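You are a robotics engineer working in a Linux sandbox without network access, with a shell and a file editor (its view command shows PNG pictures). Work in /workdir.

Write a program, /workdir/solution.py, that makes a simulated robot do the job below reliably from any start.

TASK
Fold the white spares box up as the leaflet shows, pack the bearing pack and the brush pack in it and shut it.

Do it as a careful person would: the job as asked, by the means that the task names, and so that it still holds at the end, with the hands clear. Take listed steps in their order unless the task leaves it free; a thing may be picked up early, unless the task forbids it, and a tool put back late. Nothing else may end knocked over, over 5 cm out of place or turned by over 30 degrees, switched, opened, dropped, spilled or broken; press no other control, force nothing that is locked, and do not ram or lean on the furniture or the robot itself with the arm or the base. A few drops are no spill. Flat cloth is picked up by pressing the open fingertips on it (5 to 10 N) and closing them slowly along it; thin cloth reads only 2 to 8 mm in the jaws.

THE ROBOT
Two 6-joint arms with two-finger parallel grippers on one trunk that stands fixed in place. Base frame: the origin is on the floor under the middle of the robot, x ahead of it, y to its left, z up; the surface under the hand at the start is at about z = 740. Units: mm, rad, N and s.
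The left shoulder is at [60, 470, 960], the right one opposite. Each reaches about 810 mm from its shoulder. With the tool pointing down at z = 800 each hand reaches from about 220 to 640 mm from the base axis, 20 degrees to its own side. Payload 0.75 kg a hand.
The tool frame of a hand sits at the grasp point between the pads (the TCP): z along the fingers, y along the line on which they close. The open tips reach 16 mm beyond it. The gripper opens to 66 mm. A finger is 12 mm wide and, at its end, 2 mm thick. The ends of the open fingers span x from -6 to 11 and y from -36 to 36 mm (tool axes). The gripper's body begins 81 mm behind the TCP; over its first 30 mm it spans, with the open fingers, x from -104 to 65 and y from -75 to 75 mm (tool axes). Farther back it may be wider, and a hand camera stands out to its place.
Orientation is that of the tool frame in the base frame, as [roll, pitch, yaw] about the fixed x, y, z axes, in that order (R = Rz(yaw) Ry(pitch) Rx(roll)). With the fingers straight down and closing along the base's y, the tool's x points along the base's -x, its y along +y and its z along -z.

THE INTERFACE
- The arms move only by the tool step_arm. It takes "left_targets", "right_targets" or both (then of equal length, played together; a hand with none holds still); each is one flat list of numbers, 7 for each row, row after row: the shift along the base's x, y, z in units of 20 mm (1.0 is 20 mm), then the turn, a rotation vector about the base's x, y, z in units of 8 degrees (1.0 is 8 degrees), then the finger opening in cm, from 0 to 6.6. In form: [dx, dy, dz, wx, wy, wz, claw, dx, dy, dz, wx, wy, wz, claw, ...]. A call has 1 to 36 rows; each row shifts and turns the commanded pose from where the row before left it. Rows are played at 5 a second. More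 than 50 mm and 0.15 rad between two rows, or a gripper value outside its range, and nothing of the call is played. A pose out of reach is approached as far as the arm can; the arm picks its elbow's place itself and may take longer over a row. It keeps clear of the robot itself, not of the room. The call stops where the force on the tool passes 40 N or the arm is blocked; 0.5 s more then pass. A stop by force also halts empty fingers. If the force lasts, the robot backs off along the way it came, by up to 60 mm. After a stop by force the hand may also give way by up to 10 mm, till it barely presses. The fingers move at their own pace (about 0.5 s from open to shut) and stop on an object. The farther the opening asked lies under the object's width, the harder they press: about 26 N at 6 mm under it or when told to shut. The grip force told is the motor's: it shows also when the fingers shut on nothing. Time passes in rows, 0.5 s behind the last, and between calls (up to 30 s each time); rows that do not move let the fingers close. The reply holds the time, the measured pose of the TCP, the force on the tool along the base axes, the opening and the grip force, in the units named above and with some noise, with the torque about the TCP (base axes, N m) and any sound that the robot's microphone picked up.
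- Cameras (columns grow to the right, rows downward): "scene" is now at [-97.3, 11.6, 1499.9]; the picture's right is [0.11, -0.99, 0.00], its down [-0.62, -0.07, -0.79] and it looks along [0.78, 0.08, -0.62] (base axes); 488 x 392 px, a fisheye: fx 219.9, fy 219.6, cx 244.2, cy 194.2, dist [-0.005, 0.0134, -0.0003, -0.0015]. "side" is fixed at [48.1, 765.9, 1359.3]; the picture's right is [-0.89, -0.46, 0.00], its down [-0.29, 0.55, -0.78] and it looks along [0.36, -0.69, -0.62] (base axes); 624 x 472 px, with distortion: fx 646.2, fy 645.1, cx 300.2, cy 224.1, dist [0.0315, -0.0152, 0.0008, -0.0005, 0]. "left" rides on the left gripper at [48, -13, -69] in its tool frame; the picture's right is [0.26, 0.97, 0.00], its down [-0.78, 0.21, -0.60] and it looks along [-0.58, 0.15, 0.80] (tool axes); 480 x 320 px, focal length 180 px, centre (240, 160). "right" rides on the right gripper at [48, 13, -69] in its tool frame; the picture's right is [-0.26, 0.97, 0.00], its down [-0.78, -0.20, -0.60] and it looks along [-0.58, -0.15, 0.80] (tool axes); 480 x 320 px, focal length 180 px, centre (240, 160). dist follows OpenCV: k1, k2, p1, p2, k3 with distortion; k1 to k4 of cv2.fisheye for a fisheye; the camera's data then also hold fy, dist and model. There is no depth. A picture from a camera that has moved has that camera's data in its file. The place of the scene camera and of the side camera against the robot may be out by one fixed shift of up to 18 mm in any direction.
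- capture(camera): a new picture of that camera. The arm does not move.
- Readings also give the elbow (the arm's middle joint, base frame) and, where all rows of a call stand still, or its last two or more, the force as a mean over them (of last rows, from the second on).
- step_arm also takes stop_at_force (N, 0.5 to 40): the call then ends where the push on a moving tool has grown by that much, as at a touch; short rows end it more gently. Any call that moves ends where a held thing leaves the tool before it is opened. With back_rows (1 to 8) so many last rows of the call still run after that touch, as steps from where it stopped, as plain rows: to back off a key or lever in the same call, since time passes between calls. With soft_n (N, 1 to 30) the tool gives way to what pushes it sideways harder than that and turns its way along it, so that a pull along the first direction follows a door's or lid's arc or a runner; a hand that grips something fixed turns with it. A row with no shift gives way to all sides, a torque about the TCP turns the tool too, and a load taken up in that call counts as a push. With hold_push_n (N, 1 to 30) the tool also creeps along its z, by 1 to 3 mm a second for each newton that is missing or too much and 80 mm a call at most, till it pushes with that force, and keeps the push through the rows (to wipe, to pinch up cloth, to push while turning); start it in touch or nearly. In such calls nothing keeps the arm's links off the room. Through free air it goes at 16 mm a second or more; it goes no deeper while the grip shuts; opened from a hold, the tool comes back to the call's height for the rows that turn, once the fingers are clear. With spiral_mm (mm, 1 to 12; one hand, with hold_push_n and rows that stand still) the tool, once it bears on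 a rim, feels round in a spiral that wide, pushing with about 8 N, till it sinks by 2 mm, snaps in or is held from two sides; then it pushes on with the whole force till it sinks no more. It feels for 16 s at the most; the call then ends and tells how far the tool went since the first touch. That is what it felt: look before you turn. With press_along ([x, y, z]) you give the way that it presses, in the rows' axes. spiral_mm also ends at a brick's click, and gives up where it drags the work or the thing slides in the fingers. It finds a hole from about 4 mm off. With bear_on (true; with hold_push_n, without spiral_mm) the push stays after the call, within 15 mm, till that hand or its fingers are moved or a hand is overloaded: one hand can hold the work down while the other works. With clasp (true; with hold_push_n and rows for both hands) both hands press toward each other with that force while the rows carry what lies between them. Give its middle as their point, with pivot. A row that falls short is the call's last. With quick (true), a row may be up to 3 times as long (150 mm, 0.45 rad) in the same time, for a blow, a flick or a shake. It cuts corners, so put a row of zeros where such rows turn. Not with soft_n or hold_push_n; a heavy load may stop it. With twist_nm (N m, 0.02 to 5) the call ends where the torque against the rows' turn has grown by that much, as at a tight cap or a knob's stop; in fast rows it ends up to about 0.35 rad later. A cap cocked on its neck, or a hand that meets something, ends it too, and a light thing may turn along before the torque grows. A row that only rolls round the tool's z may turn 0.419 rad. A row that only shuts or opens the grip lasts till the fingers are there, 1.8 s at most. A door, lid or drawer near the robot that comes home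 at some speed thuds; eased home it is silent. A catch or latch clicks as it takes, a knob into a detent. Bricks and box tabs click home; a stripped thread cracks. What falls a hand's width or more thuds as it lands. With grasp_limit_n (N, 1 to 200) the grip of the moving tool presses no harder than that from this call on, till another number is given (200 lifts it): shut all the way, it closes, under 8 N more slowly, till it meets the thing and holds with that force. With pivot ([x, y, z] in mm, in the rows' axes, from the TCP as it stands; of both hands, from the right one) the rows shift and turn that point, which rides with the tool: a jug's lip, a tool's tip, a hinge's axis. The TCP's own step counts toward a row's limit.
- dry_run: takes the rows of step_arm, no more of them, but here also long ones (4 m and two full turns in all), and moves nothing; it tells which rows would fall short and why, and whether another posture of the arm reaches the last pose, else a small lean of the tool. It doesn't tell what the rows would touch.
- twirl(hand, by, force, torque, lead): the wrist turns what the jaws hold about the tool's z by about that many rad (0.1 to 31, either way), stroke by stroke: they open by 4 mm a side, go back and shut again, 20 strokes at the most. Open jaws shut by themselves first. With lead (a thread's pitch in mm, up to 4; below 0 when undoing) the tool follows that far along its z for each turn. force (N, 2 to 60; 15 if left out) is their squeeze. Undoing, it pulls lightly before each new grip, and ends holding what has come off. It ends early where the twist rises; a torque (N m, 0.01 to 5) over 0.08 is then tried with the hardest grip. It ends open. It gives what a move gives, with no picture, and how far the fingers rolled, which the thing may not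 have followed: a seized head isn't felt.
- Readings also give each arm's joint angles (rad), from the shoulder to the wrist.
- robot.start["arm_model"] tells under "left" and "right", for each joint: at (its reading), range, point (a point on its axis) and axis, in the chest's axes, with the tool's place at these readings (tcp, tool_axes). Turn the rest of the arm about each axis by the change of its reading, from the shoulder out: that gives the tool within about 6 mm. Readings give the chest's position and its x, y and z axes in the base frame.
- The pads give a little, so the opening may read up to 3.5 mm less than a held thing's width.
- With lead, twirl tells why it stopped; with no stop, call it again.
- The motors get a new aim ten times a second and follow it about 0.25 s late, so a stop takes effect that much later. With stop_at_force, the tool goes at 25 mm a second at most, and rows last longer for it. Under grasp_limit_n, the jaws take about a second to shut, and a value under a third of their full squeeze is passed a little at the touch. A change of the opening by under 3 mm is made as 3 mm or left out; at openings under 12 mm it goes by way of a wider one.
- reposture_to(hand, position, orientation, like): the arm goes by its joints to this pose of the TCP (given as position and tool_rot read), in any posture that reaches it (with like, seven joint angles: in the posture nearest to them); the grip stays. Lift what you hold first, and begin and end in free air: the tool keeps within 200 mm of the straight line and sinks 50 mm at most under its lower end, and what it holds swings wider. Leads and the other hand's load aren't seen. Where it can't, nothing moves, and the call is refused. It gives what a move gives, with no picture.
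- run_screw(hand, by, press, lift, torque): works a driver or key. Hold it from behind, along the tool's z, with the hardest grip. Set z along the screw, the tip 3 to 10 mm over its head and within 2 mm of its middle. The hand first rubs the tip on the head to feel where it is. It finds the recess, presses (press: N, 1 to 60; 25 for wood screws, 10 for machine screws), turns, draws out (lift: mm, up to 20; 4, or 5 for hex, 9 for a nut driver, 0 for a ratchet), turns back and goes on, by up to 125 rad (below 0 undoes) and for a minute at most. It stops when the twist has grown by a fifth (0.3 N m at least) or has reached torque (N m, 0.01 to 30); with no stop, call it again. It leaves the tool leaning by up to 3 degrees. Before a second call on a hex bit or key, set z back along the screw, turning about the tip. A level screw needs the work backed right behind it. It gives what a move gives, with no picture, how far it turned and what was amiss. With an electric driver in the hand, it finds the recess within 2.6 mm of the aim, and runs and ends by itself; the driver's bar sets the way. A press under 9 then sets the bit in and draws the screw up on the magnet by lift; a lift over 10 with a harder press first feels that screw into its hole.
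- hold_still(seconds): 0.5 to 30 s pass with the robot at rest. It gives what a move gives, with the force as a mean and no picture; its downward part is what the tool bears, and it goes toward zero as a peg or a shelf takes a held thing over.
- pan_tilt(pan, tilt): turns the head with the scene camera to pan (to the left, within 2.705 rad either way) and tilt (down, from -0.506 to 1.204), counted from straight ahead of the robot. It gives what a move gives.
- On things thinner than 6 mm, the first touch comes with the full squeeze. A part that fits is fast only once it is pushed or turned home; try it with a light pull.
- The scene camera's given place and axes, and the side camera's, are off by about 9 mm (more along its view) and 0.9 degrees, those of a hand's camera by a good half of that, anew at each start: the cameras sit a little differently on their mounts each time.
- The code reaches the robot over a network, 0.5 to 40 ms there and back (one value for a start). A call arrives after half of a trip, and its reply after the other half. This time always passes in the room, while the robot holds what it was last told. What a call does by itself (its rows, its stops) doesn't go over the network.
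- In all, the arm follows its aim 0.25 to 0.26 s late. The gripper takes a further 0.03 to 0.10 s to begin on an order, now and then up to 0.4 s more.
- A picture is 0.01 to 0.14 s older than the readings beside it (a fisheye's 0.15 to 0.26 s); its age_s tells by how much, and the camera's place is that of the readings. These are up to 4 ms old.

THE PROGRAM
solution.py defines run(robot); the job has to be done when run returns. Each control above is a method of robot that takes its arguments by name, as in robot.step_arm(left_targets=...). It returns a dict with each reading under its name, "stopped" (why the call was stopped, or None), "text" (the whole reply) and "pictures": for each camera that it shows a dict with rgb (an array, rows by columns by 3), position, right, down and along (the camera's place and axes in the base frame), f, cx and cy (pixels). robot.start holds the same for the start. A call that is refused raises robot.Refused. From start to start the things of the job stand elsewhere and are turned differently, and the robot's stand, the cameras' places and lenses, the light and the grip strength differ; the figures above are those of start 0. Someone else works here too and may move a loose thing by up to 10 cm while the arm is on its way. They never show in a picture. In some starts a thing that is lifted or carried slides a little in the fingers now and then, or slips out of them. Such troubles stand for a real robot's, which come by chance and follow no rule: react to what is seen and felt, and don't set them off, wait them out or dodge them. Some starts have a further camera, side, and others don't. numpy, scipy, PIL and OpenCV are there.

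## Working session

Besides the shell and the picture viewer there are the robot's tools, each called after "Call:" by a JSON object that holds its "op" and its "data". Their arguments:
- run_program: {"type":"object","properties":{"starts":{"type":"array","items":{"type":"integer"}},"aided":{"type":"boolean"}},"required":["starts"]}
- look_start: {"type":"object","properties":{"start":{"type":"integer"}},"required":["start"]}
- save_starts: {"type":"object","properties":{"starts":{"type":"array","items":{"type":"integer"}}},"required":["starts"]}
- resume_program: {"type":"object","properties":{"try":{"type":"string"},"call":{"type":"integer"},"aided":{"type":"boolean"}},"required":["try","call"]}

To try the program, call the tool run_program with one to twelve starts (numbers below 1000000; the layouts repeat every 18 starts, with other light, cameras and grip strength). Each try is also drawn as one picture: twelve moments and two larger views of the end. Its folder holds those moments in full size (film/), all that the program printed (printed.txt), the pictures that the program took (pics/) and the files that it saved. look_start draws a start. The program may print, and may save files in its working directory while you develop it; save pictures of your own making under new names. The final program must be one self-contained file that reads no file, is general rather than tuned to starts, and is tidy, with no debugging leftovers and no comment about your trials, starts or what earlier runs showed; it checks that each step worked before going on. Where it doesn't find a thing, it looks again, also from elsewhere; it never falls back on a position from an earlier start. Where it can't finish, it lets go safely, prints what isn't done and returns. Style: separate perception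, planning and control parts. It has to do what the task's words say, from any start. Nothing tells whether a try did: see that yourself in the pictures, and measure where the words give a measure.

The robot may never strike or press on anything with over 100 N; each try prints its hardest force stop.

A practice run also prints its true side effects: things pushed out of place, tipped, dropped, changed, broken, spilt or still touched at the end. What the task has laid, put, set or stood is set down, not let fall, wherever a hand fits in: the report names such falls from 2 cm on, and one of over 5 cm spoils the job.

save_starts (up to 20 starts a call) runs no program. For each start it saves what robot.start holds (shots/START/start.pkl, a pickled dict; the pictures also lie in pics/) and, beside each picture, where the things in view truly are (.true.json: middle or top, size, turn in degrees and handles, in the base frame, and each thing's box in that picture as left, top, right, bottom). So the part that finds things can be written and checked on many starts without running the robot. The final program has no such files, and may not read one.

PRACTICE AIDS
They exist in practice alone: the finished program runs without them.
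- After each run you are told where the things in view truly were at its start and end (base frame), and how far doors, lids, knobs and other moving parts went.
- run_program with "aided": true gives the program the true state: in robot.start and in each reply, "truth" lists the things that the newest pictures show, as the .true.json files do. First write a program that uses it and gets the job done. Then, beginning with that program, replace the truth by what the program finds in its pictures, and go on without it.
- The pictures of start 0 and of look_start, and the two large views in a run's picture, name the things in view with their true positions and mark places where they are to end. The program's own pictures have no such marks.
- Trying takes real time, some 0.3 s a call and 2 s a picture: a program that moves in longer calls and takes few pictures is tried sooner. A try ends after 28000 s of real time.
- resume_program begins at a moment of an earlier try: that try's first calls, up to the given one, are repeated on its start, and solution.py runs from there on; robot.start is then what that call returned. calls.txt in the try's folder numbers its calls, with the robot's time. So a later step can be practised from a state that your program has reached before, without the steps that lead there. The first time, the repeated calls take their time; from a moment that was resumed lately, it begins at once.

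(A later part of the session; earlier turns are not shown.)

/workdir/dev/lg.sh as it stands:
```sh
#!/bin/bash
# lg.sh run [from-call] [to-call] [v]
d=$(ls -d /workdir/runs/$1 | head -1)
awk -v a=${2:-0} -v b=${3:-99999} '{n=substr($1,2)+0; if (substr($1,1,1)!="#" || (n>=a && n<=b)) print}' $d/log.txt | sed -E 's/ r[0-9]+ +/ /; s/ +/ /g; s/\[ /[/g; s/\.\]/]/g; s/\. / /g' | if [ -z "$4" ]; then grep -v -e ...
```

```bash
cd /workdir && for r in 045_start12 045_start3; do n=$(grep "CHECKPOINT fold_front" runs/$r/log.txt | head -1 | awk '{print $NF}'); echo $r $n; dev/lg.sh $r $n $((n+50)) v | grep -v " fit " | head -48 | cut -c1-170; done; grep "CHECKPOINT fold_front" runs/045_start0/log.txt
```

```text
045_start12 300
#300 t559 CHECKPOINT fold_front call 300
#300 t559 -- work 
#301 t564 free l tip[-87.3 63.3 108.4] lag[-1.8 0.2 -1.1] F[5 -3 -1] w44.6 | 
#302 t564 >> confirm left cpu0.1 (402.8,31.3,739.0,-1.1) err [-3.8 2.3 -1 0.1] I=23/20 L=84/85 LF=90/89 LB=86/88 R=86/86 RF=90/89 RB=89/91
#303 t564 free l tip[-83.4 39.8 58.3] lag[2.1 0 -1.4] F[-3 4 1] w44.6 | 
#304 t566 free l tip[-85.3 24.2 28.5] lag[0.2 -0.8 0.5] F[-2 4 3] w44.6 | 
#305 t567 TOUCH l tip[-82.6 24.7 28.3] lag[-1.1 -0.3 0.3] F[-4 3 1] w1.7 | LF=89 L=89 LB=88 I=20 T=2 R=86 RB=91 RF=89 
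#306 t568 TOUCH l tip[-82.2 24.8 27.6] lag[-0.7 -0.2 -0.4] F[-4 2 16] w1.7 | LF=89 L=90 LB=88 I=20 T=2 R=86 RB=91 RF=89 
#307 t570 free r tip[40.7 -189.8 115.6] lag[-1.3 -0.2 -0.3] F[-4 -3 0] w65.9 | 
#308 t570 >> confirm right cpu0.1 (404.5,28.7,739.0,-1.5) err [-2.3 -1.1 -1 -0 ] I=23/20 L=84/90 LF=90/89 LB=86/88 R=86/86 RF=90/89 RB=89/91
#309 t572 free r tip[41.3 -188.5 56.7] lag[-0.7 1.2 1.9] F[1 0 3] w65.9 | 
#310 t572 free r tip[42.3 -190.2 36.2] lag[0.3 -0.5 1.4] F[-4 -3 2] w65.9 | 
#311 t573 free r tip[42.5 -176.9 30.7] lag[0.5 -0.2 -0.1] F[-5 -3 2] w65.9 | 
#312 t578 TOUCH r tip[44.1 -60 67.8] lag[2.1 -3.6 3.3] F[-5 -5 1] w65.9 | LF=89 L=90 LB=88 I=21 T=2 F=78 R=86 RB=91 RF=89 
#314 t585 TOUCH r tip[40.7 -102.6 63.8] lag[-1.3 -0.3 -0.7] F[5 4 -2] w65.9 | LF=89 L=90 LB=87 I=21 T=2 F=42 R=86 RB=91 RF=88 
#315 t588 free r tip[38.7 -148.3 133.1] lag[-3.3 -0.9 -1.4] F[6 3 -2] w65.9 | 
#316 t589 free r tip[40.8 -188.8 87.2] lag[-1.2 -0.7 0.7] F[-0 -0 3] w60.4 | 
#317 t596 TOUCH r tip[41.6 -71.4 51.2] lag[-0.4 0.1 2.2] F[-7 -5 4] w57.8 | LF=89 L=90 LB=87 I=100 T=14 F=67 R=86 RB=91 RF=89 
#318 t598 TOUCH r tip[41.7 -67.7 46.9] lag[-0.3 8.6 13.2] F[-9 -4 20] w50.4 | LF=96 L=91 LB=87 I=117 T=1 F=72 R=91 RB=91 RF=96 
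#319 t601 TOUCH r tip[41.4 -63.8 46.1] lag[-0.6 12.1 16 ] F[-7 -4 19] w50.2 | LF=100 L=92 LB=87 I=118 F=77 R=92 RB=91 RF=99 
#320 t602 TOUCH r tip[41.7 -64.5 46.3] lag[-0.3 12.5 19.3] F[-1 1 9] w46.7 | LF=101 L=92 LB=87 I=119 T=-1 F=78 R=91 RB=91 RF=96 
#321 t604 TOUCH r tip[41.8 -65 46.4] lag[-0.2 13.2 22.4] F[3 9 9] w46.4 | LF=100 L=92 LB=87 I=116 T=3 F=78 R=90 RB=91 RF=94 
#321 t604 FAIL in work : the right hand doesn't hold what it should
#321 t604 -- let_go 
#322 t614 TOUCH r tip[43.1 -70.2 46.2] lag[1.1 8 22.2] F[-7 -6 2] w62.9 | LF=89 L=91 LB=87 I=112 T=8 F=75 R=90 RB=91 RF=89 
#323 t616 free r tip[44 -81.3 131.2] lag[1.9 -9.7 -15 ] F[-1 -0 -3] w62.5 | 
#324 t619 free r tip[-92.1 -434 239.3] lag[1.5 -2.7 -5.7] F[4 1 1] w62.5 | 
#325 t620 TOUCH l tip[-85.7 30.5 17.9] lag[-2.3 3.6 -10.1] F[-1 1 -2] w17.9 | LF=89 L=84 LB=87 I=68 T=2 F=44 R=86 RB=91 RF=88 
#326 t622 free l tip[-83.2 49.3 117.6] lag[2.1 -1.8 1.8] F[-0 1 -3] w17.9 | 
#327 t625 free l tip[-114.6 366.2 246 ] lag[-0.7 -2.3 1 ] F[4 -2 0] w17.9 | 
#328 t628 free r tip[-85.8 -130.8 183.9] lag[2.4 -3.4 -5.2] F[-3 -4 0] w65.5 | 
#329 t628 >> look cpu0.9 (404.2,34.3,739.0,0.7) err [-4.6 1.4 -1 -0.1] F=47/44 T=0/2 I=26/68 L=86/84 LF=90/89 LB=86/87 R=85/86 RF=90/88 RB=89/91
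#329 t628 -- work 
#330 t631 free r tip[-112.1 -429.8 246 ] lag[-2.8 3.2 1 ] F[6 1 2] w65.5 | 
#331 t634 free l tip[-85.8 64.5 107 ] lag[-0.3 1.5 -2.6] F[-3 2 0] w44.8 | 
#332 t634 >> confirm left cpu0.1 (404.2,34.3,739.0,0.7) err [-4.6 1.5 -1 -0 ] F=47/44 T=0/2 I=26/68 L=86/84 LF=90/89 LB=86/87 R=85/86 RF=90/88 RB=89/91
#333 t636 free l tip[-84.7 39.9 60.9] lag[0.8 0.1 1.2] F[-2 3 1] w44.8 | 
#334 t636 free l tip[-84.3 24.9 28.8] lag[1.2 -0.1 0.8] F[-3 4 2] w44.8 | 
#335 t638 TOUCH l tip[-81.4 23.4 28 ] lag[0.1 -1.6 0 ] F[-3 3 2] w1.7 | LF=89 L=90 LB=87 I=68 T=2 F=43 R=86 RB=91 RF=88 
#336 t639 TOUCH l tip[-80.9 23.5 27.6] lag[0.6 -1.5 -0.4] F[0 -1 18] w1.7 | LF=89 L=90 LB=87 I=68 T=2 F=43 R=86 RB=91 RF=88 
#337 t641 free r tip[41.9 -185.5 90.3] lag[-0.1 0.2 2.2] F[-5 -4 1] w59.7 | 
#338 t648 TOUCH r tip[44.5 -71.4 57.9] lag[2.5 0.1 8.8] F[-11 -10 14] w57.4 | LF=91 L=90 LB=87 I=116 T=8 F=39 R=89 RB=91 RF=93 
#339 t650 TOUCH r tip[44.6 -89.4 19.3] lag[2.6 -13.1 -14.5] F[-5 -7 3] w47.3 | LF=86 L=90 LB=87 I=144 T=10 F=1 R=87 RB=91 RF=86 
#340 t652 TOUCH r tip[43.1 -86.9 15.1] lag[1.1 -11 -15 ] F[-6 -9 2] w39.1 | LF=86 L=90 LB=87 I=154 T=10 F=6 R=86 RB=91 RF=86 
#341 t654 TOUCH r tip[44 -81.6 22.5] lag[2 -4.6 -4.5] F[7 6 -0] w20.1 | LF=86 L=90 LB=87 I=153 T=8 F=19 R=86 RB=91 RF=86 
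#342 t656 TOUCH r tip[43.1 -79.7 22.9] lag[1.1 -1.5 -1.1] F[7 7 0] w2.5 | LF=87 L=90 LB=87 I=92 T=3 F=16 R=86 RB=91 RF=89 
#342 t656 FAIL in work : the right hand doesn't hold what it should
#342 t656 -- let_go 
045_start3 282
#282 t510 CHECKPOINT fold_front call 282
#282 t510 -- work 
#283 t514 free l tip[-86.4 64.9 108.1] lag[-0.9 1.8 -1.5] F[0 -0 2] w44.8 | 
#284 t514 >> confirm left cpu0.1 (402.3,27.5,741.0,-1.1) err [2.3 0.7 1 1 ] I=19/21 L=85/85 LF=88/88 LB=91/91 R=82/82 RF=89/88 RB=91/92
#285 t515 free l tip[-85.4 39 62.5] lag[0.1 -0.8 2.8] F[-2 3 2] w44.8 | 
#286 t516 free l tip[-84.3 23.8 29 ] lag[1.2 -1.2 1 ] F[-3 4 2] w44.8 | 
#287 t517 TOUCH l tip[-82.2 23 28.9] lag[-0.7 -2 0.9] F[-3 4 4] w1.9 | I=21 T=1 L=90 LF=88 RF=88 LB=91 R=82 RB=92 
#288 t518 TOUCH l tip[-81.9 22.9 28.8] lag[-0.4 -2.1 0.8] F[-3 3 18] w1.9 | I=21 T=1 L=90 LF=88 RF=88 LB=91 R=82 RB=92 
#289 t520 free r tip[42.2 -190.8 113.9] lag[0.2 -1.2 -1.9] F[-4 -2 1] w65.7 | 
#290 t520 >> confirm right cpu0.1 (402.6,27.6,741.0,-1.6) err [4 1 1 0.9] I=19/21 L=85/90 LF=88/88 LB=91/91 R=82/82 RF=89/88 RB=91/92
#291 t522 free r tip[41.6 -189.3 53.2] lag[-0.4 0.4 -1.6] F[2 -0 1] w65.7 | 
#292 t522 free r tip[42.2 -188.5 34.5] lag[0.2 1.1 -0.3] F[-4 -2 2] w65.7 | 
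#293 t523 free r tip[42.8 -176.8 31.3] lag[0.8 -0.2 0.5] F[-4 -2 2] w65.7 | 
#294 t528 TOUCH r tip[46 -60.6 70.1] lag[4 -4.3 5.6] F[-5 -8 7] w65.7 | I=22 T=2 F=78 L=90 LF=89 RF=88 LB=91 R=82 RB=92 
#296 t535 TOUCH r tip[40.5 -101.7 65.7] lag[-1.5 0.6 1.2] F[5 4 -3] w65.7 | I=22 T=1 F=43 L=90 LF=89 RF=88 LB=91 R=82 RB=92 
#297 t538 free r tip[40.7 -147.6 134.7] lag[-1.3 -0.3 0.2] F[5 3 -1] w65.7 | 
#298 t539 free r tip[40.8 -188.8 85.6] lag[-1.2 -0.6 -0.9] F[2 -0 2] w58.9 | 
#299 t546 TOUCH r tip[42 -75.6 46.6] lag[-0 -4.2 -2.4] F[-5 -6 0] w58.9 | I=22 T=1 F=61 L=90 LF=89 RF=88 LB=91 R=82 RB=92 
#300 t547 TOUCH r tip[40.9 -87.6 17.7] lag[-1.1 -11.3 -16.1] F[-7 -7 1] w45.6 | I=23 T=2 F=54 L=90 LF=89 RF=88 LB=91 R=82 RB=92 
#301 t550 TOUCH r tip[41.6 -84 20.3] lag[-0.4 -8.2 -9.8] F[-6 -10 5] w38.4 | I=21 T=2 F=64 L=90 LF=89 RF=88 LB=91 R=82 RB=92 
#302 t552 TOUCH r tip[42.5 -80.1 25.4] lag[0.5 -3.1 -1.6] F[9 6 -0] w18.6 | I=12 T=-3 F=77 L=90 LF=89 RF=88 LB=91 R=82 RB=92 
#303 t554 TOUCH r tip[42.2 -76.9 26.8] lag[0.2 1.3 2.8] F[5 5 -0] w6.1 | I=4 T=-8 F=88 L=90 LF=90 RF=89 LB=91 R=82 RB=92 
#304 t556 TOUCH l tip[-80 24.3 26.2] lag[2 0.1 -1.8] F[-2 3 1] w30.4 | I=3 T=-8 F=90 L=86 LF=90 RF=90 LB=91 B=-1 R=82 RB=92 
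#305 t557 free l tip[-80.5 24.6 107.1] lag[1 -0.4 -0.9] F[1 -1 -3] w30.4 | 
#306 t559 free l tip[-110.4 29.8 128.3] lag[-0.4 -0.2 -1.7] F[-0 2 -2] w0.0 | 
#307 t560 free l tip[-78.4 -75.8 119.1] lag[-0.9 -0.8 1.4] F[-3 7 -1] w0.0 | 
#308 t561 free l tip[-66.5 -81.1 88.3] lag[-4 -6.1 7.7] F[-6 6 6] w0.0 | 
#309 t562 free l tip[-64.9 -81.3 74.8] lag[-6.9 -6.3 5.3] F[-9 8 8] w0.0 | 
#310 t564 TOUCH l tip[-63.6 -78.3 55.4] lag[-9.2 -3.3 -5.1] F[-10 1 16] w0.0 | I=13 F=90 L=86 LF=90 RF=90 LB=91 B=-1 R=82 RB=92 
#311 t566 TOUCH l tip[-63.5 -78.8 55.2] lag[-9.6 -3.8 -3.9] F[-9 -2 30] w0.0 | I=13 F=90 L=86 LF=90 RF=90 LB=91 B=-1 R=82 RB=92 
#312 t567 TOUCH l tip[-63.4 -78.9 55.2] lag[-9.9 -3.9 -2.9] F[-11 3 35] w0.0 | I=13 F=90 L=86 LF=90 RF=90 LB=91 B=-1 R=82 RB=92 
#313 t569 TOUCH r tip[52 -84.7 28 ] lag[10 -6.5 4 ] F[8 2 -5] w5.3 | I=13 F=90 L=86 LF=90 RF=90 LB=91 B=-1 R=82 RB=92 
#314 t570 TOUCH r tip[45 -79.3 27.9] lag[3 -1.1 3.9] F[-2 -2 -1] w29.6 | I=12 F=90 L=86 LF=90 RF=90 LB=91 B=-1 R=82 RB=92 
#315 t572 free l tip[-72.3 -66.7 110.2] lag[5.2 8.3 -7.4] F[2 -7 -2] w0.0 | 
#316 t574 free l tip[-107 33.1 124.7] lag[3 3.1 -5.3] F[3 -5 -1] w0.0 | 
#317 t577 free l tip[-112.9 370.5 243.3] lag[-0.2 1.1 0.3] F[3 -1 0] w0.0 | 
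#318 t578 free r tip[44.1 -81.2 115.9] lag[2.1 -3 1.9] F[-1 -1 -2] w29.6 | 
#319 t581 free r tip[-86.9 -119.4 201.8] lag[-1.8 2 1 ] F[2 4 1] w66.1 | 
#320 t581 >> look cpu0.5 (427.4,50.7,741.0,-0.6) err [3.1 -0.5 1 0.9] F=49/51 T=33/1 I=72/16 L=84/84 LF=89/88 LB=91/91 R=82/82 RF=88/88 RB=91/92
#320 t581 -- work 
#321 t582 CHECKPOINT clear_packs call 321
#322 t585 free r tip[-124 -450.3 243.1] lag[-1 1.6 0.2] F[3 1 0] w66.1 | 
#323 t585 >> locate_pack bearing pack cpu0.1 -> (363.9,-374.8,740.0,-0.3) (427.4,50.7,741.0,-0.6) err [3.3 -0.6 1 0.8] F=49/51 T=33/1 I=72/16 L=84/84 LF=89/88 LB=91/91 R=
#324 t585 >> locate_pack brush pack cpu0.1 -> (503.5,-372.0,740.0,-2.3) (427.4,50.7,741.0,-0.6) err [3.3 -0.6 1 0.8] F=49/51 T=33/1 I=72/16 L=84/84 LF=89/88 LB=91/91 R=82
#324 t585 -- shift_box 
#325 t588 free l tip[-82.4 -1.7 113.2] lag[1.5 -1.7 3.2] F[-4 5 0] w40.3 | 
#326 t588 >> confirm left cpu0.1 (427.4,51.1,741.0,-0.7) err [3.2 -0.1 1 0.7] F=49/51 T=33/1 I=72/16 L=84/84 LF=89/88 LB=91/91 R=82/82 RF=88/88 RB=91/92
#327 t590 free l tip[-86 3.1 28.1] lag[-2.1 3.1 -1.9] F[1 -0 2] w40.3 | 
#310 t579 r563 CHECKPOINT fold_front  call 310
```

```bash
cd /workdir && sed -n 232,262p old/harness.py; ls runs/020_start7 old | head -40; for i in 15 16 17 18 19 20 21 22 23 24 25 26; do echo "== $i"; grep -h "two(" runs/0${i}_start7/solution.py 2>/dev/null | grep -v "^def" | cut -c1-260 | head -6; done
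```

```text
def chain(F,T,I,r=40):
    p=apply(panel_poses({'front wall':F,'wall top':T,'inner wall':I})['inner wall'],[0,-143.4-r,0]); return p[1],p[2]
def pinch_roll(e,h,H,top=42,z0=4.5,tag='',wait=0):
    G=lambda t,p,free=False,**k:e.go(tag+t,free=free,**{h:p},**k)
    w=min(66,H.r+10); A=lambda th,z=0,w=w,**k:H.W(6.5,z0+z,th,w/2,**k)
    G('h1',A(-2.4,80,grip=w,by_joints=True),True,quiet=True); G('h2',A(-2.4,20),True,quiet=True); G('h3',A(-2.4,7),True,quiet=True)
    G('press',[A(-2.4,rows=2),A(-2.4,push=[0,0,-18],rows=2)])
    G('close',[A(-2.4,w=w-4,grip=w-13,rows=1),A(-2.4,w=w-4,rows=3)],opt=dict(grasp_limit_n=8))
    G('roll',A(top,w=w-4-top/10,rows=10))
    if wait: e.r.hold_still(seconds=wait)
    G('back',[A(top-10,grip=66,w=66,rows=4),A(0,w=66,rows=5)])
def two(e,inner,outer,flip=1,u=0,**k):
    """both pads' ends given in the box's (v,z) plane; inner is the +v one"""
    a,b=np.array(inner,float),np.array(outer,float); d=a-b; w=np.linalg.norm(d); th=-np.degrees(np.arctan2(d[1],d[0]))
    return Hinge(e,'O',-u,flip).W(a[0],a[1]+2.5,th,w/2,w,**k)
def clamp(e,h,u=-81.5,v=45,lean=25,force=12,flip=1):
    al=[0,-np.tan(np.radians(lean)),-1]
    S=lambda z,du=0,**k:e.W(np.array([u+du,v,28])-np.array(al)*(z-28),al,[flip,0,0],**k); g=lambda t,p,**k:e.go(t,**{h:p},**k); d=np.sign(u)*4
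    g('h',S(110,d,by_joints=True,grip=45),quiet=True); g('h',S(60,d),quiet=True); g('h',S(28,d),quiet=True)
    g('grip',[S(28,grip=0),S(28,rows=3)],opt=dict(grasp_limit_n=200),free=False,quiet=True)
    g('press',S(28,push=[0,0,-force],rows=2),free=False)
def unclamp(e,h):
    e.go('',quiet=True,free=False,**{h:[Waypoint(push=[0,0,0]),Waypoint(grip=40,rows=3)]}); lift(e,h,80)
def front_up(e):
    O=Hinge(e,'O',0,1); G=lambda t,p,free=False,**k:e.go(t,free=free,right=p,**k)
    Q=lambda v,z,th,**k:O.W(v,z+1.5,th,-33,66,speed=8,**k); k=dict(quiet=True)
    G('h',Q(-215,90,-45,by_joints=True),True,**k); G('h',Q(-215,30,-45),True,**k); G('h',Q(-210,10,-45),True,**k); G('h',Q(-200,6,-45),True,**k)
    G('up',[Q(-165,5,-45),Q(-150,12,-45),Q(-138,22,-45),Q(-122,36,-42),Q(-102,44,-38),Q(-84,45,-33)]); e.r.hold_still(seconds=5)
    G('r1',[Q(-102,44,-33),Q(-130,45,-33)],**k); G('r2',Q(-175,115,-33),True)
def onwall(F,T,I,d):
    return apply(panel_poses({'front wall':F,'wall top':T,'inner wall':I})['inner wall'],[0,-143.4-d,0])[1:]
old:
clear.py
harness.py
src_v1

runs/020_start7:
calls.txt
ck_front.pkl
data.pkl
film
film.png
log.txt
pics
pics.pkl
printed.txt
rec.pkl
solution.py
== 15
== 16
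== 17
== 18
== 19
== 20
== 21
== 22
    T=lambda a,b,**k:two(e,a,b,speed=4,**k)
== 23
    T=lambda a,b,**k:two(e,a,b,speed=4,**k)
== 24
== 25
== 26
```

```bash
cd /workdir && for i in 022 023 024 025; do echo "== $i"; awk '/^@experiment/{f=1} f' runs/${i}_start7/solution.py | tail -32 | cut -c1-240; cut -c1-200 runs/${i}_start7/log.txt | tail -22; done 2>&1 | head -190
```

```text
== 022
@experiment(('021','front'))
def run(e):
    O=Hinge(e,'O',0,1); G=lambda t,p,free=False,**k:e.go(t,free=free,right=p,**k)
    G('h',O.W(-215,90,-36,0,0,by_joints=True),True); G('h',O.W(-215,40,-36,0),True); G('h',O.W(-207,8,-36,0),True)
    P=lambda v,z,th,w=0,**k:O.W(v,z+2.5,th,w/2,w,speed=6,**k)
    G('a',[P(-194,3,-36),P(-189,20,-36),P(-180,38,-33)])
    G('b',P(-156,52,-33)); G('c',P(-130,50,-33)); G('d',P(-105,46,-33)); G('s1',P(-84,46,-33)); e.r.hold_still(seconds=4)
    G('s2',P(-84,78,-33)); G('s3',P(-68,76,-33)); e.cap('side',tag='s3')
    T=lambda a,b,**k:two(e,a,b,speed=4,**k)
    G('s4',T((-54,68),(-88,46),rows=8)); G('s5',T((-48,53),(-83,41))); e.cap('side',tag='s5'); G('s6',T((-50,38),(-83,33)))
    G('s7',T((-58,26),(-83,26))); e.cap('side',tag='s7'); G('s8',T((-68,20),(-83,20)))
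    G('k',[T((-77,20),(-79,20)),Waypoint(grip=0),Waypoint(rows=4)],opt=dict(grasp_limit_n=200)); e.cap('side','left',tag='k')
    G('rel',T((-58,22),(-98,22),rows=5)); lift(e,'right',90); e.cap('side','left','right',tag='end'); e.ck('rolled')
#208 h: r tip[   0.2 -213.2   44.4] lag[0.2 1.8 4.4] F[ 2.  -0.1  1.4] w0.0/26N |  LF=89 LB=89 I=22 L=79 T=1 RF=89 RB=90 R=80 RW=1
#209 h: r tip[   0.6 -208.    10.3] lag[ 0.6 -1.   2.3] F[-3.6 -2.4  1. ] w0.0/26N |  LF=89 LB=89 I=22 L=79 T=1 RF=89 RB=90 R=80 RW=1
#210 a: r tip[   1.  -181.    41.4] lag[ 1.  -1.   0.9] F[-1.3 -1.4 -3.3] w0.0/26N |  LF=89 LB=89 I=31 L=79 T=5 F=9 RF=89 RB=90 R=80 RW=1
#211 b: r tip[   1.4 -157.8   55.9] lag[ 1.4 -1.8  1.4] F[-2.9 -3.1 -2.5] w0.0/26N |  LF=89 LB=89 I=53 L=79 T=12 F=9 RF=89 RB=90 R=80 RW=1
#212 c: r tip[   3.8 -134.    51.6] lag[ 3.8 -4.  -0.9] F[-3.9 -6.7  2.4] w0.0/26N |  LF=89 LB=89 I=82 L=79 T=13 F=11 RF=89 RB=90 R=80 RW=1
#213 d: r tip[   3.7 -108.3   48.1] lag[ 3.7 -3.3 -0.4] F[-3.4 -5.4  1.3] w0.0/26N |  LF=89 LB=89 I=116 L=79 T=11 F=11 RF=89 RB=90 R=80 RW=1
#214 s1: r tip[  0.4 -84.8  48.5] lag[ 0.4 -0.8  0. ] F[-4.6 -4.2  1.3] w0.0/26N |  LF=89 LB=89 I=58 L=79 RF=89 RB=90 R=80 RW=1
#216 s2: r tip[  0.3 -84.1  81.9] lag[ 0.3 -0.1  1.4] F[-1.6 -1.  -3.7] w0.0/26N |  LF=89 LB=89 I=58 L=79 RF=89 RB=90 R=80 RW=1
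#217 s3: r tip[ -0.  -69.5  78.9] lag[-0.  -1.5  0.4] F[-3.2 -5.1  0.4] w0.0/26N |  LF=89 LB=89 I=58 L=79 RF=89 RB=90 R=80 RW=1
#218    >> s3 box [403.0, 31.0, 741.0] yaw 0.0 tilt 0 | LF=89 LB=89 I=58 L=79 RF=89 RB=90 R=80 RW=1
#219 s4: r tip[  0.5 -72.2  58.2] lag[ 0.5 -1.2 -1.3] F[-0.9 -0.5  1.6] w40.9/0N |  LF=89 LB=89 I=58 L=79 RF=89 RB=90 R=80 RW=1
#220 s5: r tip[  0.5 -65.7  51.3] lag[ 0.5 -0.2  1.8] F[-4.8 -5.3  1.6] w38.1/0N |  LF=89 LB=89 I=58 L=79 RF=89 RB=90 R=80 RW=1
#221    >> s5 box [403.0, 31.0, 741.0] yaw 0.0 tilt 0 | LF=89 LB=89 I=58 L=79 RF=89 RB=90 R=80 RW=1
#222 s6: r tip[  1.1 -66.3  39.2] lag[1.1 0.2 1.2] F[-4.5 -6.4  1.4] w35.0/0N |  LF=89 LB=89 I=58 L=79 RF=89 RB=90 R=80 RW=1
#223 s7: r tip[  1.6 -70.6  30.6] lag[ 1.6 -0.1  2.1] F[-5.8 -7.4  1. ] w25.5/0N |  LF=89 LB=89 I=58 L=79 RF=89 RB=90 R=80 RW=1
#224    >> s7 box [403.0, 31.0, 741.0] yaw 0.0 tilt 0 | LF=89 LB=89 I=58 L=79 RF=89 RB=90 R=80 RW=1
#225 s8: r tip[  1.4 -76.2  23.3] lag[ 1.4 -0.7  0.8] F[ 5.4  7.8 -1.4] w14.6/0N |  LF=89 LB=89 I=58 L=79 RF=89 RB=90 R=80 RW=1
#226 k: r tip[  1.2 -78.8  23.5] lag[ 1.2 -0.8  1. ] F[ 5.3  7.8 -1.7] w0.0/26N |  LF=89 LB=89 I=58 L=79 RF=89 RB=90 R=80 RW=1
#228    >> k box [403.0, 31.0, 741.0] yaw 0.0 tilt 0 | LF=89 LB=89 I=58 L=79 RF=89 RB=90 R=80 RW=1
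#229 rel: r tip[  1.2 -79.5  26.5] lag[ 1.2 -1.5  2. ] F[ 6.   7.4 -2.6] w40.3/0N |  LF=89 LB=89 I=58 L=79 RF=89 RB=90 R=80 RW=1
#233    >> end box [403.0, 31.0, 741.0] yaw 0.0 tilt 0 | LF=89 LB=89 I=58 L=79 RF=89 RB=90 R=80 RW=1
#234 CHECKPOINT rolled call 234
== 023
@experiment(('021','front'))
def run(e):
    O=Hinge(e,'O',0,1); G=lambda t,p,free=False,**k:e.go(t,free=free,right=p,**k)
    Q=lambda v,z,th,**k:O.W(v,z+1.5,th,-33,66,speed=8,**k)
    G('h',Q(-215,90,-45,by_joints=True),True); G('h',Q(-215,30,-45),True); G('h',Q(-210,10,-45),True); G('h',Q(-200,6,-45),True)
    G('a',[Q(-165,5,-45),Q(-150,12,-45)]); G('b',Q(-138,22,-45)); G('c',Q(-122,36,-42)); G('d',Q(-102,44,-38)); G('e',Q(-84,45,-33)); e.r.hold_still(seconds=5)
    G('r1',[Q(-102,44,-33),Q(-130,45,-33)]); G('r2',Q(-175,115,-33),True)
    P=lambda v,z,th,w=0,**k:O.W(v,z+2.5,th,w/2,w,speed=6,**k)
    G('h',P(-160,100,-33,rows=3),True); G('h',P(-140,42,-33),True)
    G('s0',P(-105,44,-33)); G('s1',P(-84,46,-33))
    G('s2',P(-84,78,-33)); G('s3',P(-68,76,-33)); e.cap('side',tag='s3')
    T=lambda a,b,**k:two(e,a,b,speed=4,**k)
    G('s4',T((-54,68),(-88,46),rows=8)); G('s5',T((-48,53),(-83,41))); e.cap('side',tag='s5'); G('s6',T((-50,38),(-83,33)))
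    G('s7',T((-58,26),(-83,26))); e.cap('side',tag='s7'); G('s8',T((-68,20),(-83,20)))
    G('k',[T((-77,20),(-79,20)),Waypoint(grip=0),Waypoint(rows=4)],opt=dict(grasp_limit_n=200)); e.cap('side','left',tag='k')
    G('rel',T((-58,22),(-98,22),rows=5)); lift(e,'right',90); e.cap('side','left','right',tag='end'); e.ck('rolled')
#217 r1: r tip[  -0.  -100.2   66.3] lag[-0.   2.1  1.8] F[ 5.2  3.2 -2.3] w64.1/0N |  LF=89 LB=89 I=23 L=79 T=1 F=49 RF=89 RB=90 R=80 RW=1
#218 r2: r tip[  -2.1 -145.6  136.5] lag[-2.1  1.7  2. ] F[ 4.7  3.6 -2. ] w64.1/0N |  LF=89 LB=89 I=23 L=79 T=1 F=49 RF=89 RB=90 R=80 RW=1
#219 h: r tip[  -0.2 -159.9  101.2] lag[-0.2  0.1 -1.3] F[1.4 0.7 2.2] w0.0/26N |  LF=89 LB=89 I=23 L=79 T=1 F=49 RF=89 RB=90 R=80 RW=1
#220 h: r tip[   0.7 -140.1   44.6] lag[ 0.7 -0.1  0.1] F[-3.3 -2.4  2.4] w0.0/26N |  LF=89 LB=89 I=23 L=79 T=1 F=49 RF=89 RB=90 R=80 RW=1
#221 s0: r tip[   2.2 -106.4   48.4] lag[ 2.2 -1.4  1.9] F[-4.2 -5.5  2.3] w0.0/26N |  LF=89 LB=89 I=23 L=79 T=1 F=67 RF=89 RB=90 R=80 RW=1
#221    CLEAR s1 body-I=18
#222 s1: r tip[  1.2 -86.9  49.8] lag[ 1.2 -2.9  1.3] F[-4.2 -6.   1.6] w0.0/26N |  LF=89 LB=89 I=23 L=79 T=1 F=88 RF=89 RB=90 R=80 RW=1
#223 s2: r tip[  0.5 -85.   83.6] lag[ 0.5 -1.   3.1] F[-0.9 -0.9 -2.4] w0.0/25N |  LF=89 LB=89 I=23 L=79 T=1 F=84 RF=89 RB=90 R=80 RW=1
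#224 s3: r tip[ -0.4 -70.8  79.6] lag[-0.4 -2.8  1.1] F[-5.8 -6.5  2. ] w0.0/26N |  LF=95 LB=89 I=29 L=79 T=5 F=91 RF=95 RB=90 R=80 RW=1
#225    >> s3 box [403.0, 31.0, 741.0] yaw 0.0 tilt 0 | LF=95 LB=89 I=29 L=79 T=6 F=91 RF=95 RB=90 R=80 RW=1
#226 s4: r tip[  0.7 -70.2  66.8] lag[0.7 0.8 7.3] F[1.1 0.7 6.3] w41.2/2N |  LF=104 LB=89 I=47 L=79 T=12 F=93 RF=104 RB=90 R=79 RW=1
#227 s5: r tip[  1.4 -65.8  57. ] lag[ 1.4 -0.3  7.5] F[-6.  -7.7  5. ] w38.4/0N |  LF=109 LB=89 I=74 L=79 T=15 F=94 RF=110 RB=90 R=79 RW=1
#228    >> s5 box [403.0, 31.0, 741.0] yaw 0.0 tilt 0 | LF=109 LB=89 I=74 L=79 T=15 F=94 RF=110 RB=90 R=79 RW=1
#229 s6: r tip[  2.1 -63.3  59.4] lag[ 2.1  3.2 21.4] F[-11.5 -14.4  17.1] w33.6/0N |  LF=109 LB=89 I=72 L=79 T=18 F=94 RF=112 RB=90 R=79 RW=1
#230 s7: r tip[  2.8 -63.1  61.5] lag[ 2.8  7.4 33. ] F[-13.1 -14.   23.3] w29.1/13N |  LF=109 LB=89 I=75 L=80 T=16 F=94 RF=112 RB=90 R=80 RW=1
#231    >> s7 box [404.0, 31.0, 741.0] yaw 0.0 tilt 0 | LF=109 LB=89 I=75 L=80 T=16 F=94 RF=112 RB=90 R=80 RW=1
#232 s8: r tip[  5.6 -67.4  62.4] lag[ 5.6  8.1 39.9] F[-5.6 -5.8 19.4] w18.8/13N |  LF=111 LB=89 I=72 L=80 T=19 F=94 RF=115 RB=90 R=80 RW=1
#233 k: r tip[  8.5 -69.4  63.9] lag[ 8.5  8.6 41.4] F[-0.9 -0.6 21.1] w0.0/26N |  LF=123 LB=89 I=52 L=79 T=32 F=95 RF=129 RB=90 R=79 RW=1
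#235    >> k box [404.0, 32.0, 741.0] yaw 0.0 tilt 0 | LF=123 LB=89 I=52 L=79 T=32 F=95 RF=128 RB=90 R=79 RW=1
#236 rel: r tip[  8.7 -66.5  65.8] lag[ 8.7 11.5 41.3] F[ 0.7  2.6 18.5] w39.2/0N |  LF=87 LB=89 I=66 L=79 T=30 F=81 RF=88 RB=90 R=79 RW=1
#240    >> end box [404.0, 32.0, 741.0] yaw 0.0 tilt 0 | LF=86 LB=89 I=40 L=79 T=14 F=54 RF=86 RB=90 R=79 RW=1
#241 CHECKPOINT rolled call 241
== 024
@experiment(('021','front'))
def run(e):
    lift(e,'left'); clamp(e,'left'); e.track(); front_up(e); e.ck('frontup')
    O=Hinge(e,'O',0,1); G=lambda t,p,free=False,**k:e.go(t,free=free,right=p,**k)
    P=lambda p,th,w,dv=0,**k:O.W(p[0]+dv,p[1]+2.5,th,w/2,w,speed=5,**k)
    G('h',P(onwall(50,0,23,32),-20,40,-25),True)
    G('a',[P(onwall(50,0,23,32),-20,40,-8),P(onwall(70,3,28,32),-20,40,-2)]); G('b',P(onwall(88,8,38,32),-20,40,-2))
    G('c',P(onwall(88,12,60,32),-20,42,-2)); G('d',P(onwall(88,13,80,32),-18,40,-1)); G('e',P(onwall(88,14,95,32),-14,37)); e.cap('side',tag='e')
    G('f',P(onwall(88,15,110,32),-10,32));G('g',P(onwall(89,40,110,32),0,23)); e.cap('side',tag='g')
    G('h',P(onwall(90,70,95,32),0,17))
    G('k',[P((-77,22),0,2),Waypoint(grip=0),Waypoint(rows=4)],opt=dict(grasp_limit_n=200)); e.cap('side','left',tag='k')
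    G('rel',P((-58,24),0,40,rows=5)); lift(e,'right',90); e.cap('side','left','right',tag='end'); e.ck('rolled')
#212 press: l tip[-81.5  43.5  27.8] lag[-0.  -1.5 -0.2] F[-1.6  1.9 17.2] w1.7/33N |  LF=89 LB=84 I=22 L=90 T=1 RF=89 RB=90 R=80 RW=1
#217 up: r tip[  3.4 -58.8  65.8] lag[ 3.4 -2.5  1.4] F[-4.2 -7.3  2.3] w64.1/1N |  LF=89 LB=84 I=23 L=90 T=1 F=84 RF=89 RB=90 R=80 RW=1
#220 r2: r tip[  -0.9 -145.5  136.5] lag[-0.9  1.8  2. ] F[ 4.7  2.5 -1.4] w63.8/0N |  LF=89 LB=84 I=23 L=90 T=1 F=47 RF=89 RB=90 R=80 RW=1
#221 CHECKPOINT frontup call 221
#222 h: r tip[   0.8 -174.3   74.9] lag[0.8 1.5 0.2] F[-3.7 -3.4  1. ] w38.9/0N |  LF=89 LB=84 I=23 L=90 T=1 F=47 RF=89 RB=90 R=80 RW=1
#223 a: r tip[  -0.8 -119.8   87. ] lag[-0.8 -1.3  0. ] F[-5.6 -4.4  0.6] w38.9/0N |  LF=89 LB=84 I=25 L=90 T=2 F=69 RF=89 RB=90 R=80 RW=1
#224 b: r tip[  0.3 -84.4  83.8] lag[ 0.3 -1.9  0.9] F[-5.  -5.8  1. ] w38.9/0N |  LF=90 LB=84 I=28 L=90 T=4 F=90 RF=90 RB=90 R=80 RW=1
#225 c: r tip[  0.5 -74.4  74.8] lag[0.5 0.1 4. ] F[-3.8 -4.9  5. ] w41.7/1N |  LF=90 LB=84 I=44 L=90 T=11 F=90 RF=91 RB=90 R=80 RW=1
#226 d: r tip[  0.2 -67.9  66. ] lag[0.2 2.3 5.7] F[-5.7 -5.4  5. ] w38.9/1N |  LF=90 LB=84 I=61 L=90 T=14 F=90 RF=92 RB=90 R=80 RW=1
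#227 e: r tip[  0.2 -66.2  59.6] lag[0.2 2.9 6.5] F[-5.8 -4.1  4.8] w36.4/1N |  LF=90 LB=84 I=77 L=90 T=14 F=90 RF=91 RB=90 R=80 RW=1
#228    >> e box [407.0, 33.0, 741.0] yaw 1.0 tilt 0 | LF=90 LB=84 I=77 L=90 T=14 F=90 RF=91 RB=90 R=80 RW=1
#229 f: r tip[  0.2 -66.6  55.1] lag[0.2 3.5 8.5] F[-5.  -4.7  5.6] w32.5/1N |  LF=90 LB=84 I=92 L=90 T=12 F=89 RF=90 RB=90 R=80 RW=1
#230 g: r tip[  0.3 -67.   54.5] lag[ 0.3  5.2 16.9] F[-7.8 -9.1 12.3] w26.9/13N |  LF=91 LB=84 I=103 L=90 T=8 F=90 RF=91 RB=90 R=80 RW=1
#231    >> g box [407.0, 33.0, 741.0] yaw 1.0 tilt 0 | LF=91 LB=84 I=103 L=90 T=8 F=90 RF=91 RB=90 R=81 RW=1
#232 h: r tip[  0.6 -68.   54.2] lag[ 0.6  6.2 23.4] F[-7.5 -7.4 26.3] w24.1/23N |  LF=93 LB=84 I=108 L=90 T=6 F=90 RF=91 RB=90 R=81 RW=1
#233 k: r tip[  1.9 -71.5  54. ] lag[ 1.9  6.5 29.5] F[-7.9 -9.2 26.7] w15.7/33N |  LF=93 LB=84 I=121 L=90 T=6 F=90 RF=90 RB=90 R=84 RW=1
#235    >> k box [407.0, 34.0, 741.0] yaw 2.0 tilt 0 | LF=93 LB=84 I=121 L=90 T=6 F=90 RF=90 RB=90 R=84 RW=1
#236 rel: r tip[  2.1 -71.9  47.6] lag[ 2.1  6.1 21.1] F[1.7 3.8 2.1] w39.8/1N |  LF=90 LB=84 I=116 L=90 T=7 F=90 RF=90 RB=90 R=83 RW=1
#240    >> end box [407.0, 33.0, 741.0] yaw 1.0 tilt 0 | LF=89 LB=84 I=69 L=90 T=2 F=52 RF=89 RB=90 R=80 RW=1
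#241 CHECKPOINT rolled call 241
== 025
@experiment(('024','frontup'))
def run(e):
    O=Hinge(e,'O',0,1); G=lambda t,p,free=False,**k:e.go(t,free=free,right=p,**k)
    P=lambda p,th,w,dv=0,**k:O.W(p[0]+dv,p[1]+2.5,th,w/2,w,speed=5,**k)
    d=42
    G('h',P(onwall(50,0,23,d),-20,60,-25),True)
    G('a',[P(onwall(50,0,23,d),-20,60,-8),P(onwall(70,3,28,d),-20,60,-2)]); G('b',P(onwall(86,8,38,d),-20,60,-2))
    G('c',P(onwall(86,12,60,d),-20,60,-2)); G('d',P(onwall(86,13,80,d),-18,60,-1)); G('e',P(onwall(86,14,95,d),-14,58,push=[0,0,-3]))
    G('f',P(onwall(86,15,110,d),-10,52)); G('f2',P(onwall(86,15,110,d),-10,52,push=[-2,0,-7])); G('f3',P(onwall(86,20,120,d),-6,46,push=[-3,0,-10])); e.cap('side',tag='f')
    G('g',P(onwall(88,30,120,d),0,38,push=[0,0,-10])); G('g2',Waypoint(rows=10)); e.cap('side',tag='g')
    G('h',P(onwall(90,50,110,d),0,26,push=[0,0,-6])); G('i',P(onwall(90,70,100,d),0,18,push=[0,0,-2]))
    G('k',[P((-77,18),0,2,push=[0,0,0]),Waypoint(grip=0),Waypoint(rows=4)],opt=dict(grasp_limit_n=200)); e.cap('side','left',tag='k')
    G('rel',P((-58,24),0,40,rows=5)); lift(e,'right',90); e.cap('side','left','right',tag='end'); e.ck('rolled')
#222 h: r tip[  -1.  -187.4   80. ] lag[-1.   0.8 -0.8] F[1.4 0.3 3.1] w60.8/0N |  LF=89 LB=84 I=23 L=90 T=1 F=47 RF=89 RB=90 R=80 RW=1
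#223 a: r tip[   0.7 -127.    93.4] lag[ 0.7 -1.   0.1] F[-5.1 -4.2 -0.4] w60.8/0N |  LF=89 LB=84 I=26 L=90 T=2 F=70 RF=89 RB=90 R=80 RW=1
#224 b: r tip[  1.5 -90.2  88.8] lag[ 1.5 -2.   1.3] F[-5.1 -6.   0.7] w60.8/0N |  LF=90 LB=84 I=29 L=90 T=4 F=88 RF=89 RB=90 R=80 RW=1
#225 c: r tip[  2.2 -77.2  77.3] lag[ 2.2 -0.9  4.9] F[-4.8 -5.3  3.5] w60.8/0N |  LF=90 LB=84 I=43 L=90 T=10 F=90 RF=91 RB=90 R=80 RW=1
#226 d: r tip[  1.9 -70.5  65.7] lag[1.9 1.4 7.3] F[-4.1 -4.8  4.7] w61.0/1N |  LF=90 LB=84 I=60 L=90 T=13 F=90 RF=92 RB=90 R=80 RW=1
#227 e: r tip[  1.7 -71.7  52.2] lag[ 1.7 -0.2  3.1] F[-3.6 -3.9  4. ] w58.2/1N |  LF=90 LB=84 I=89 L=90 T=12 F=87 RF=89 RB=90 R=80 RW=1
#228 f: r tip[  1.8 -67.9  50.3] lag[1.8 5.1 9.7] F[-3.8 -3.7  8.9] w52.1/1N |  LF=90 LB=84 I=96 L=90 T=9 F=90 RF=92 RB=90 R=80 RW=1
#229 f2: r tip[  1.7 -70.6  43.2] lag[1.7 2.4 2.6] F[1.7 3.8 7.9] w52.1/1N |  LF=90 LB=84 I=106 L=90 T=10 F=90 RF=90 RB=90 R=82 RW=1
#230 f3: r tip[  0.9 -71.1  41.2] lag[0.9 5.2 7.4] F[-3.8  0.5 14.4] w47.6/4N |  LF=90 LB=84 I=109 L=90 T=14 F=90 RF=90 RB=90 R=82 RW=1
#231    >> f box [406.0, 32.0, 741.0] yaw 1.0 tilt 0 | LF=90 LB=84 I=109 L=90 T=14 F=90 RF=90 RB=90 R=82 RW=1
#232 g: r tip[ -0.3 -69.3  41.1] lag[-0.3  6.6 11. ] F[-4.5 -3.3 17.7] w37.8/1N |  LF=90 LB=84 I=110 L=90 T=18 F=90 RF=90 RB=90 R=83 RW=1
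#233 g2: r tip[ -1.1 -72.7  30.8] lag[-1.1  3.2  0.7] F[ 0.5 -0.1  8.6] w38.1/2N |  LF=90 LB=84 I=113 L=90 T=30 F=89 RF=90 RB=90 R=85 RW=1
#234    >> g box [405.0, 30.0, 741.0] yaw 0.0 tilt 0 | LF=90 LB=84 I=113 L=90 T=31 F=89 RF=90 RB=90 R=85 RW=1
#235 h: r tip[ -2.8 -71.7  26.8] lag[-2.8  2.1  2.4] F[-6.3 -7.  10.2] w26.6/4N |  LF=90 LB=84 I=116 L=90 T=35 F=90 RF=90 RB=89 R=86 RW=1
#236 i: r tip[ -1.3 -74.6  24.2] lag[-1.3  0.9  4. ] F[-0.   1.   7.9] w19.3/13N |  LF=90 LB=84 I=121 L=90 T=41 F=90 RF=90 RB=89 R=86 RW=1
#237 k: r tip[  0.1 -78.7  23.1] lag[ 0.1 -0.7  2.6] F[ 3.5  5.4 -2.8] w8.4/22N |  LF=90 LB=84 I=122 L=90 T=57 F=90 RF=90 RB=89 R=88 RW=1
#239    >> k box [406.0, 30.0, 742.0] yaw 0.0 tilt 0 | LF=90 LB=84 I=122 L=90 T=57 F=90 RF=90 RB=89 R=88 RW=1
#240 rel: r tip[ -0.7 -79.5  26.4] lag[-0.7 -1.5 -0.1] F[-0.3  1.6 -3.6] w40.6/1N |  LF=90 LB=84 I=112 L=90 T=43 F=89 RF=90 RB=89 R=88 RW=1
#244    >> end box [405.0, 30.0, 741.0] yaw 0.0 tilt 0 | LF=89 LB=84 I=70 L=90 T=26 F=52 RF=88 RB=89 R=80 RW=1
#245 CHECKPOINT rolled call 245
```

```bash
cd /workdir && cat tmp/t4.py; python tmp/t4.py 045_start0 439 444
```

```text
import sys; sys.path.insert(0,'/workdir/dev')
from lib import *
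P=pics(sys.argv[1]); ims=[]
for n in map(int,sys.argv[2:]):
    p=next(p for p in P if p['n']==n); v=jobview(p)
    b=Box(p['box'].pose,trueangles(p)); f=Fit([v],b,4,{k:1.5 for k,a in b.angles.items() if abs(a)>1},0.3); print(n,f.agreeing,f.opposing,step_between(b.pose,f.box.pose)*[1,1,1,57,57,57])
    im=drawedges(raw(p,1.5),f.edges[0],1.5); ims.append(im)
tile(ims,2)
439 52 78 [ 0.2 -1.7  0.   0.   0.  -0.3]
444 153 20 [ 0.3 -0.1  0.   0.   0.   0.2]
```

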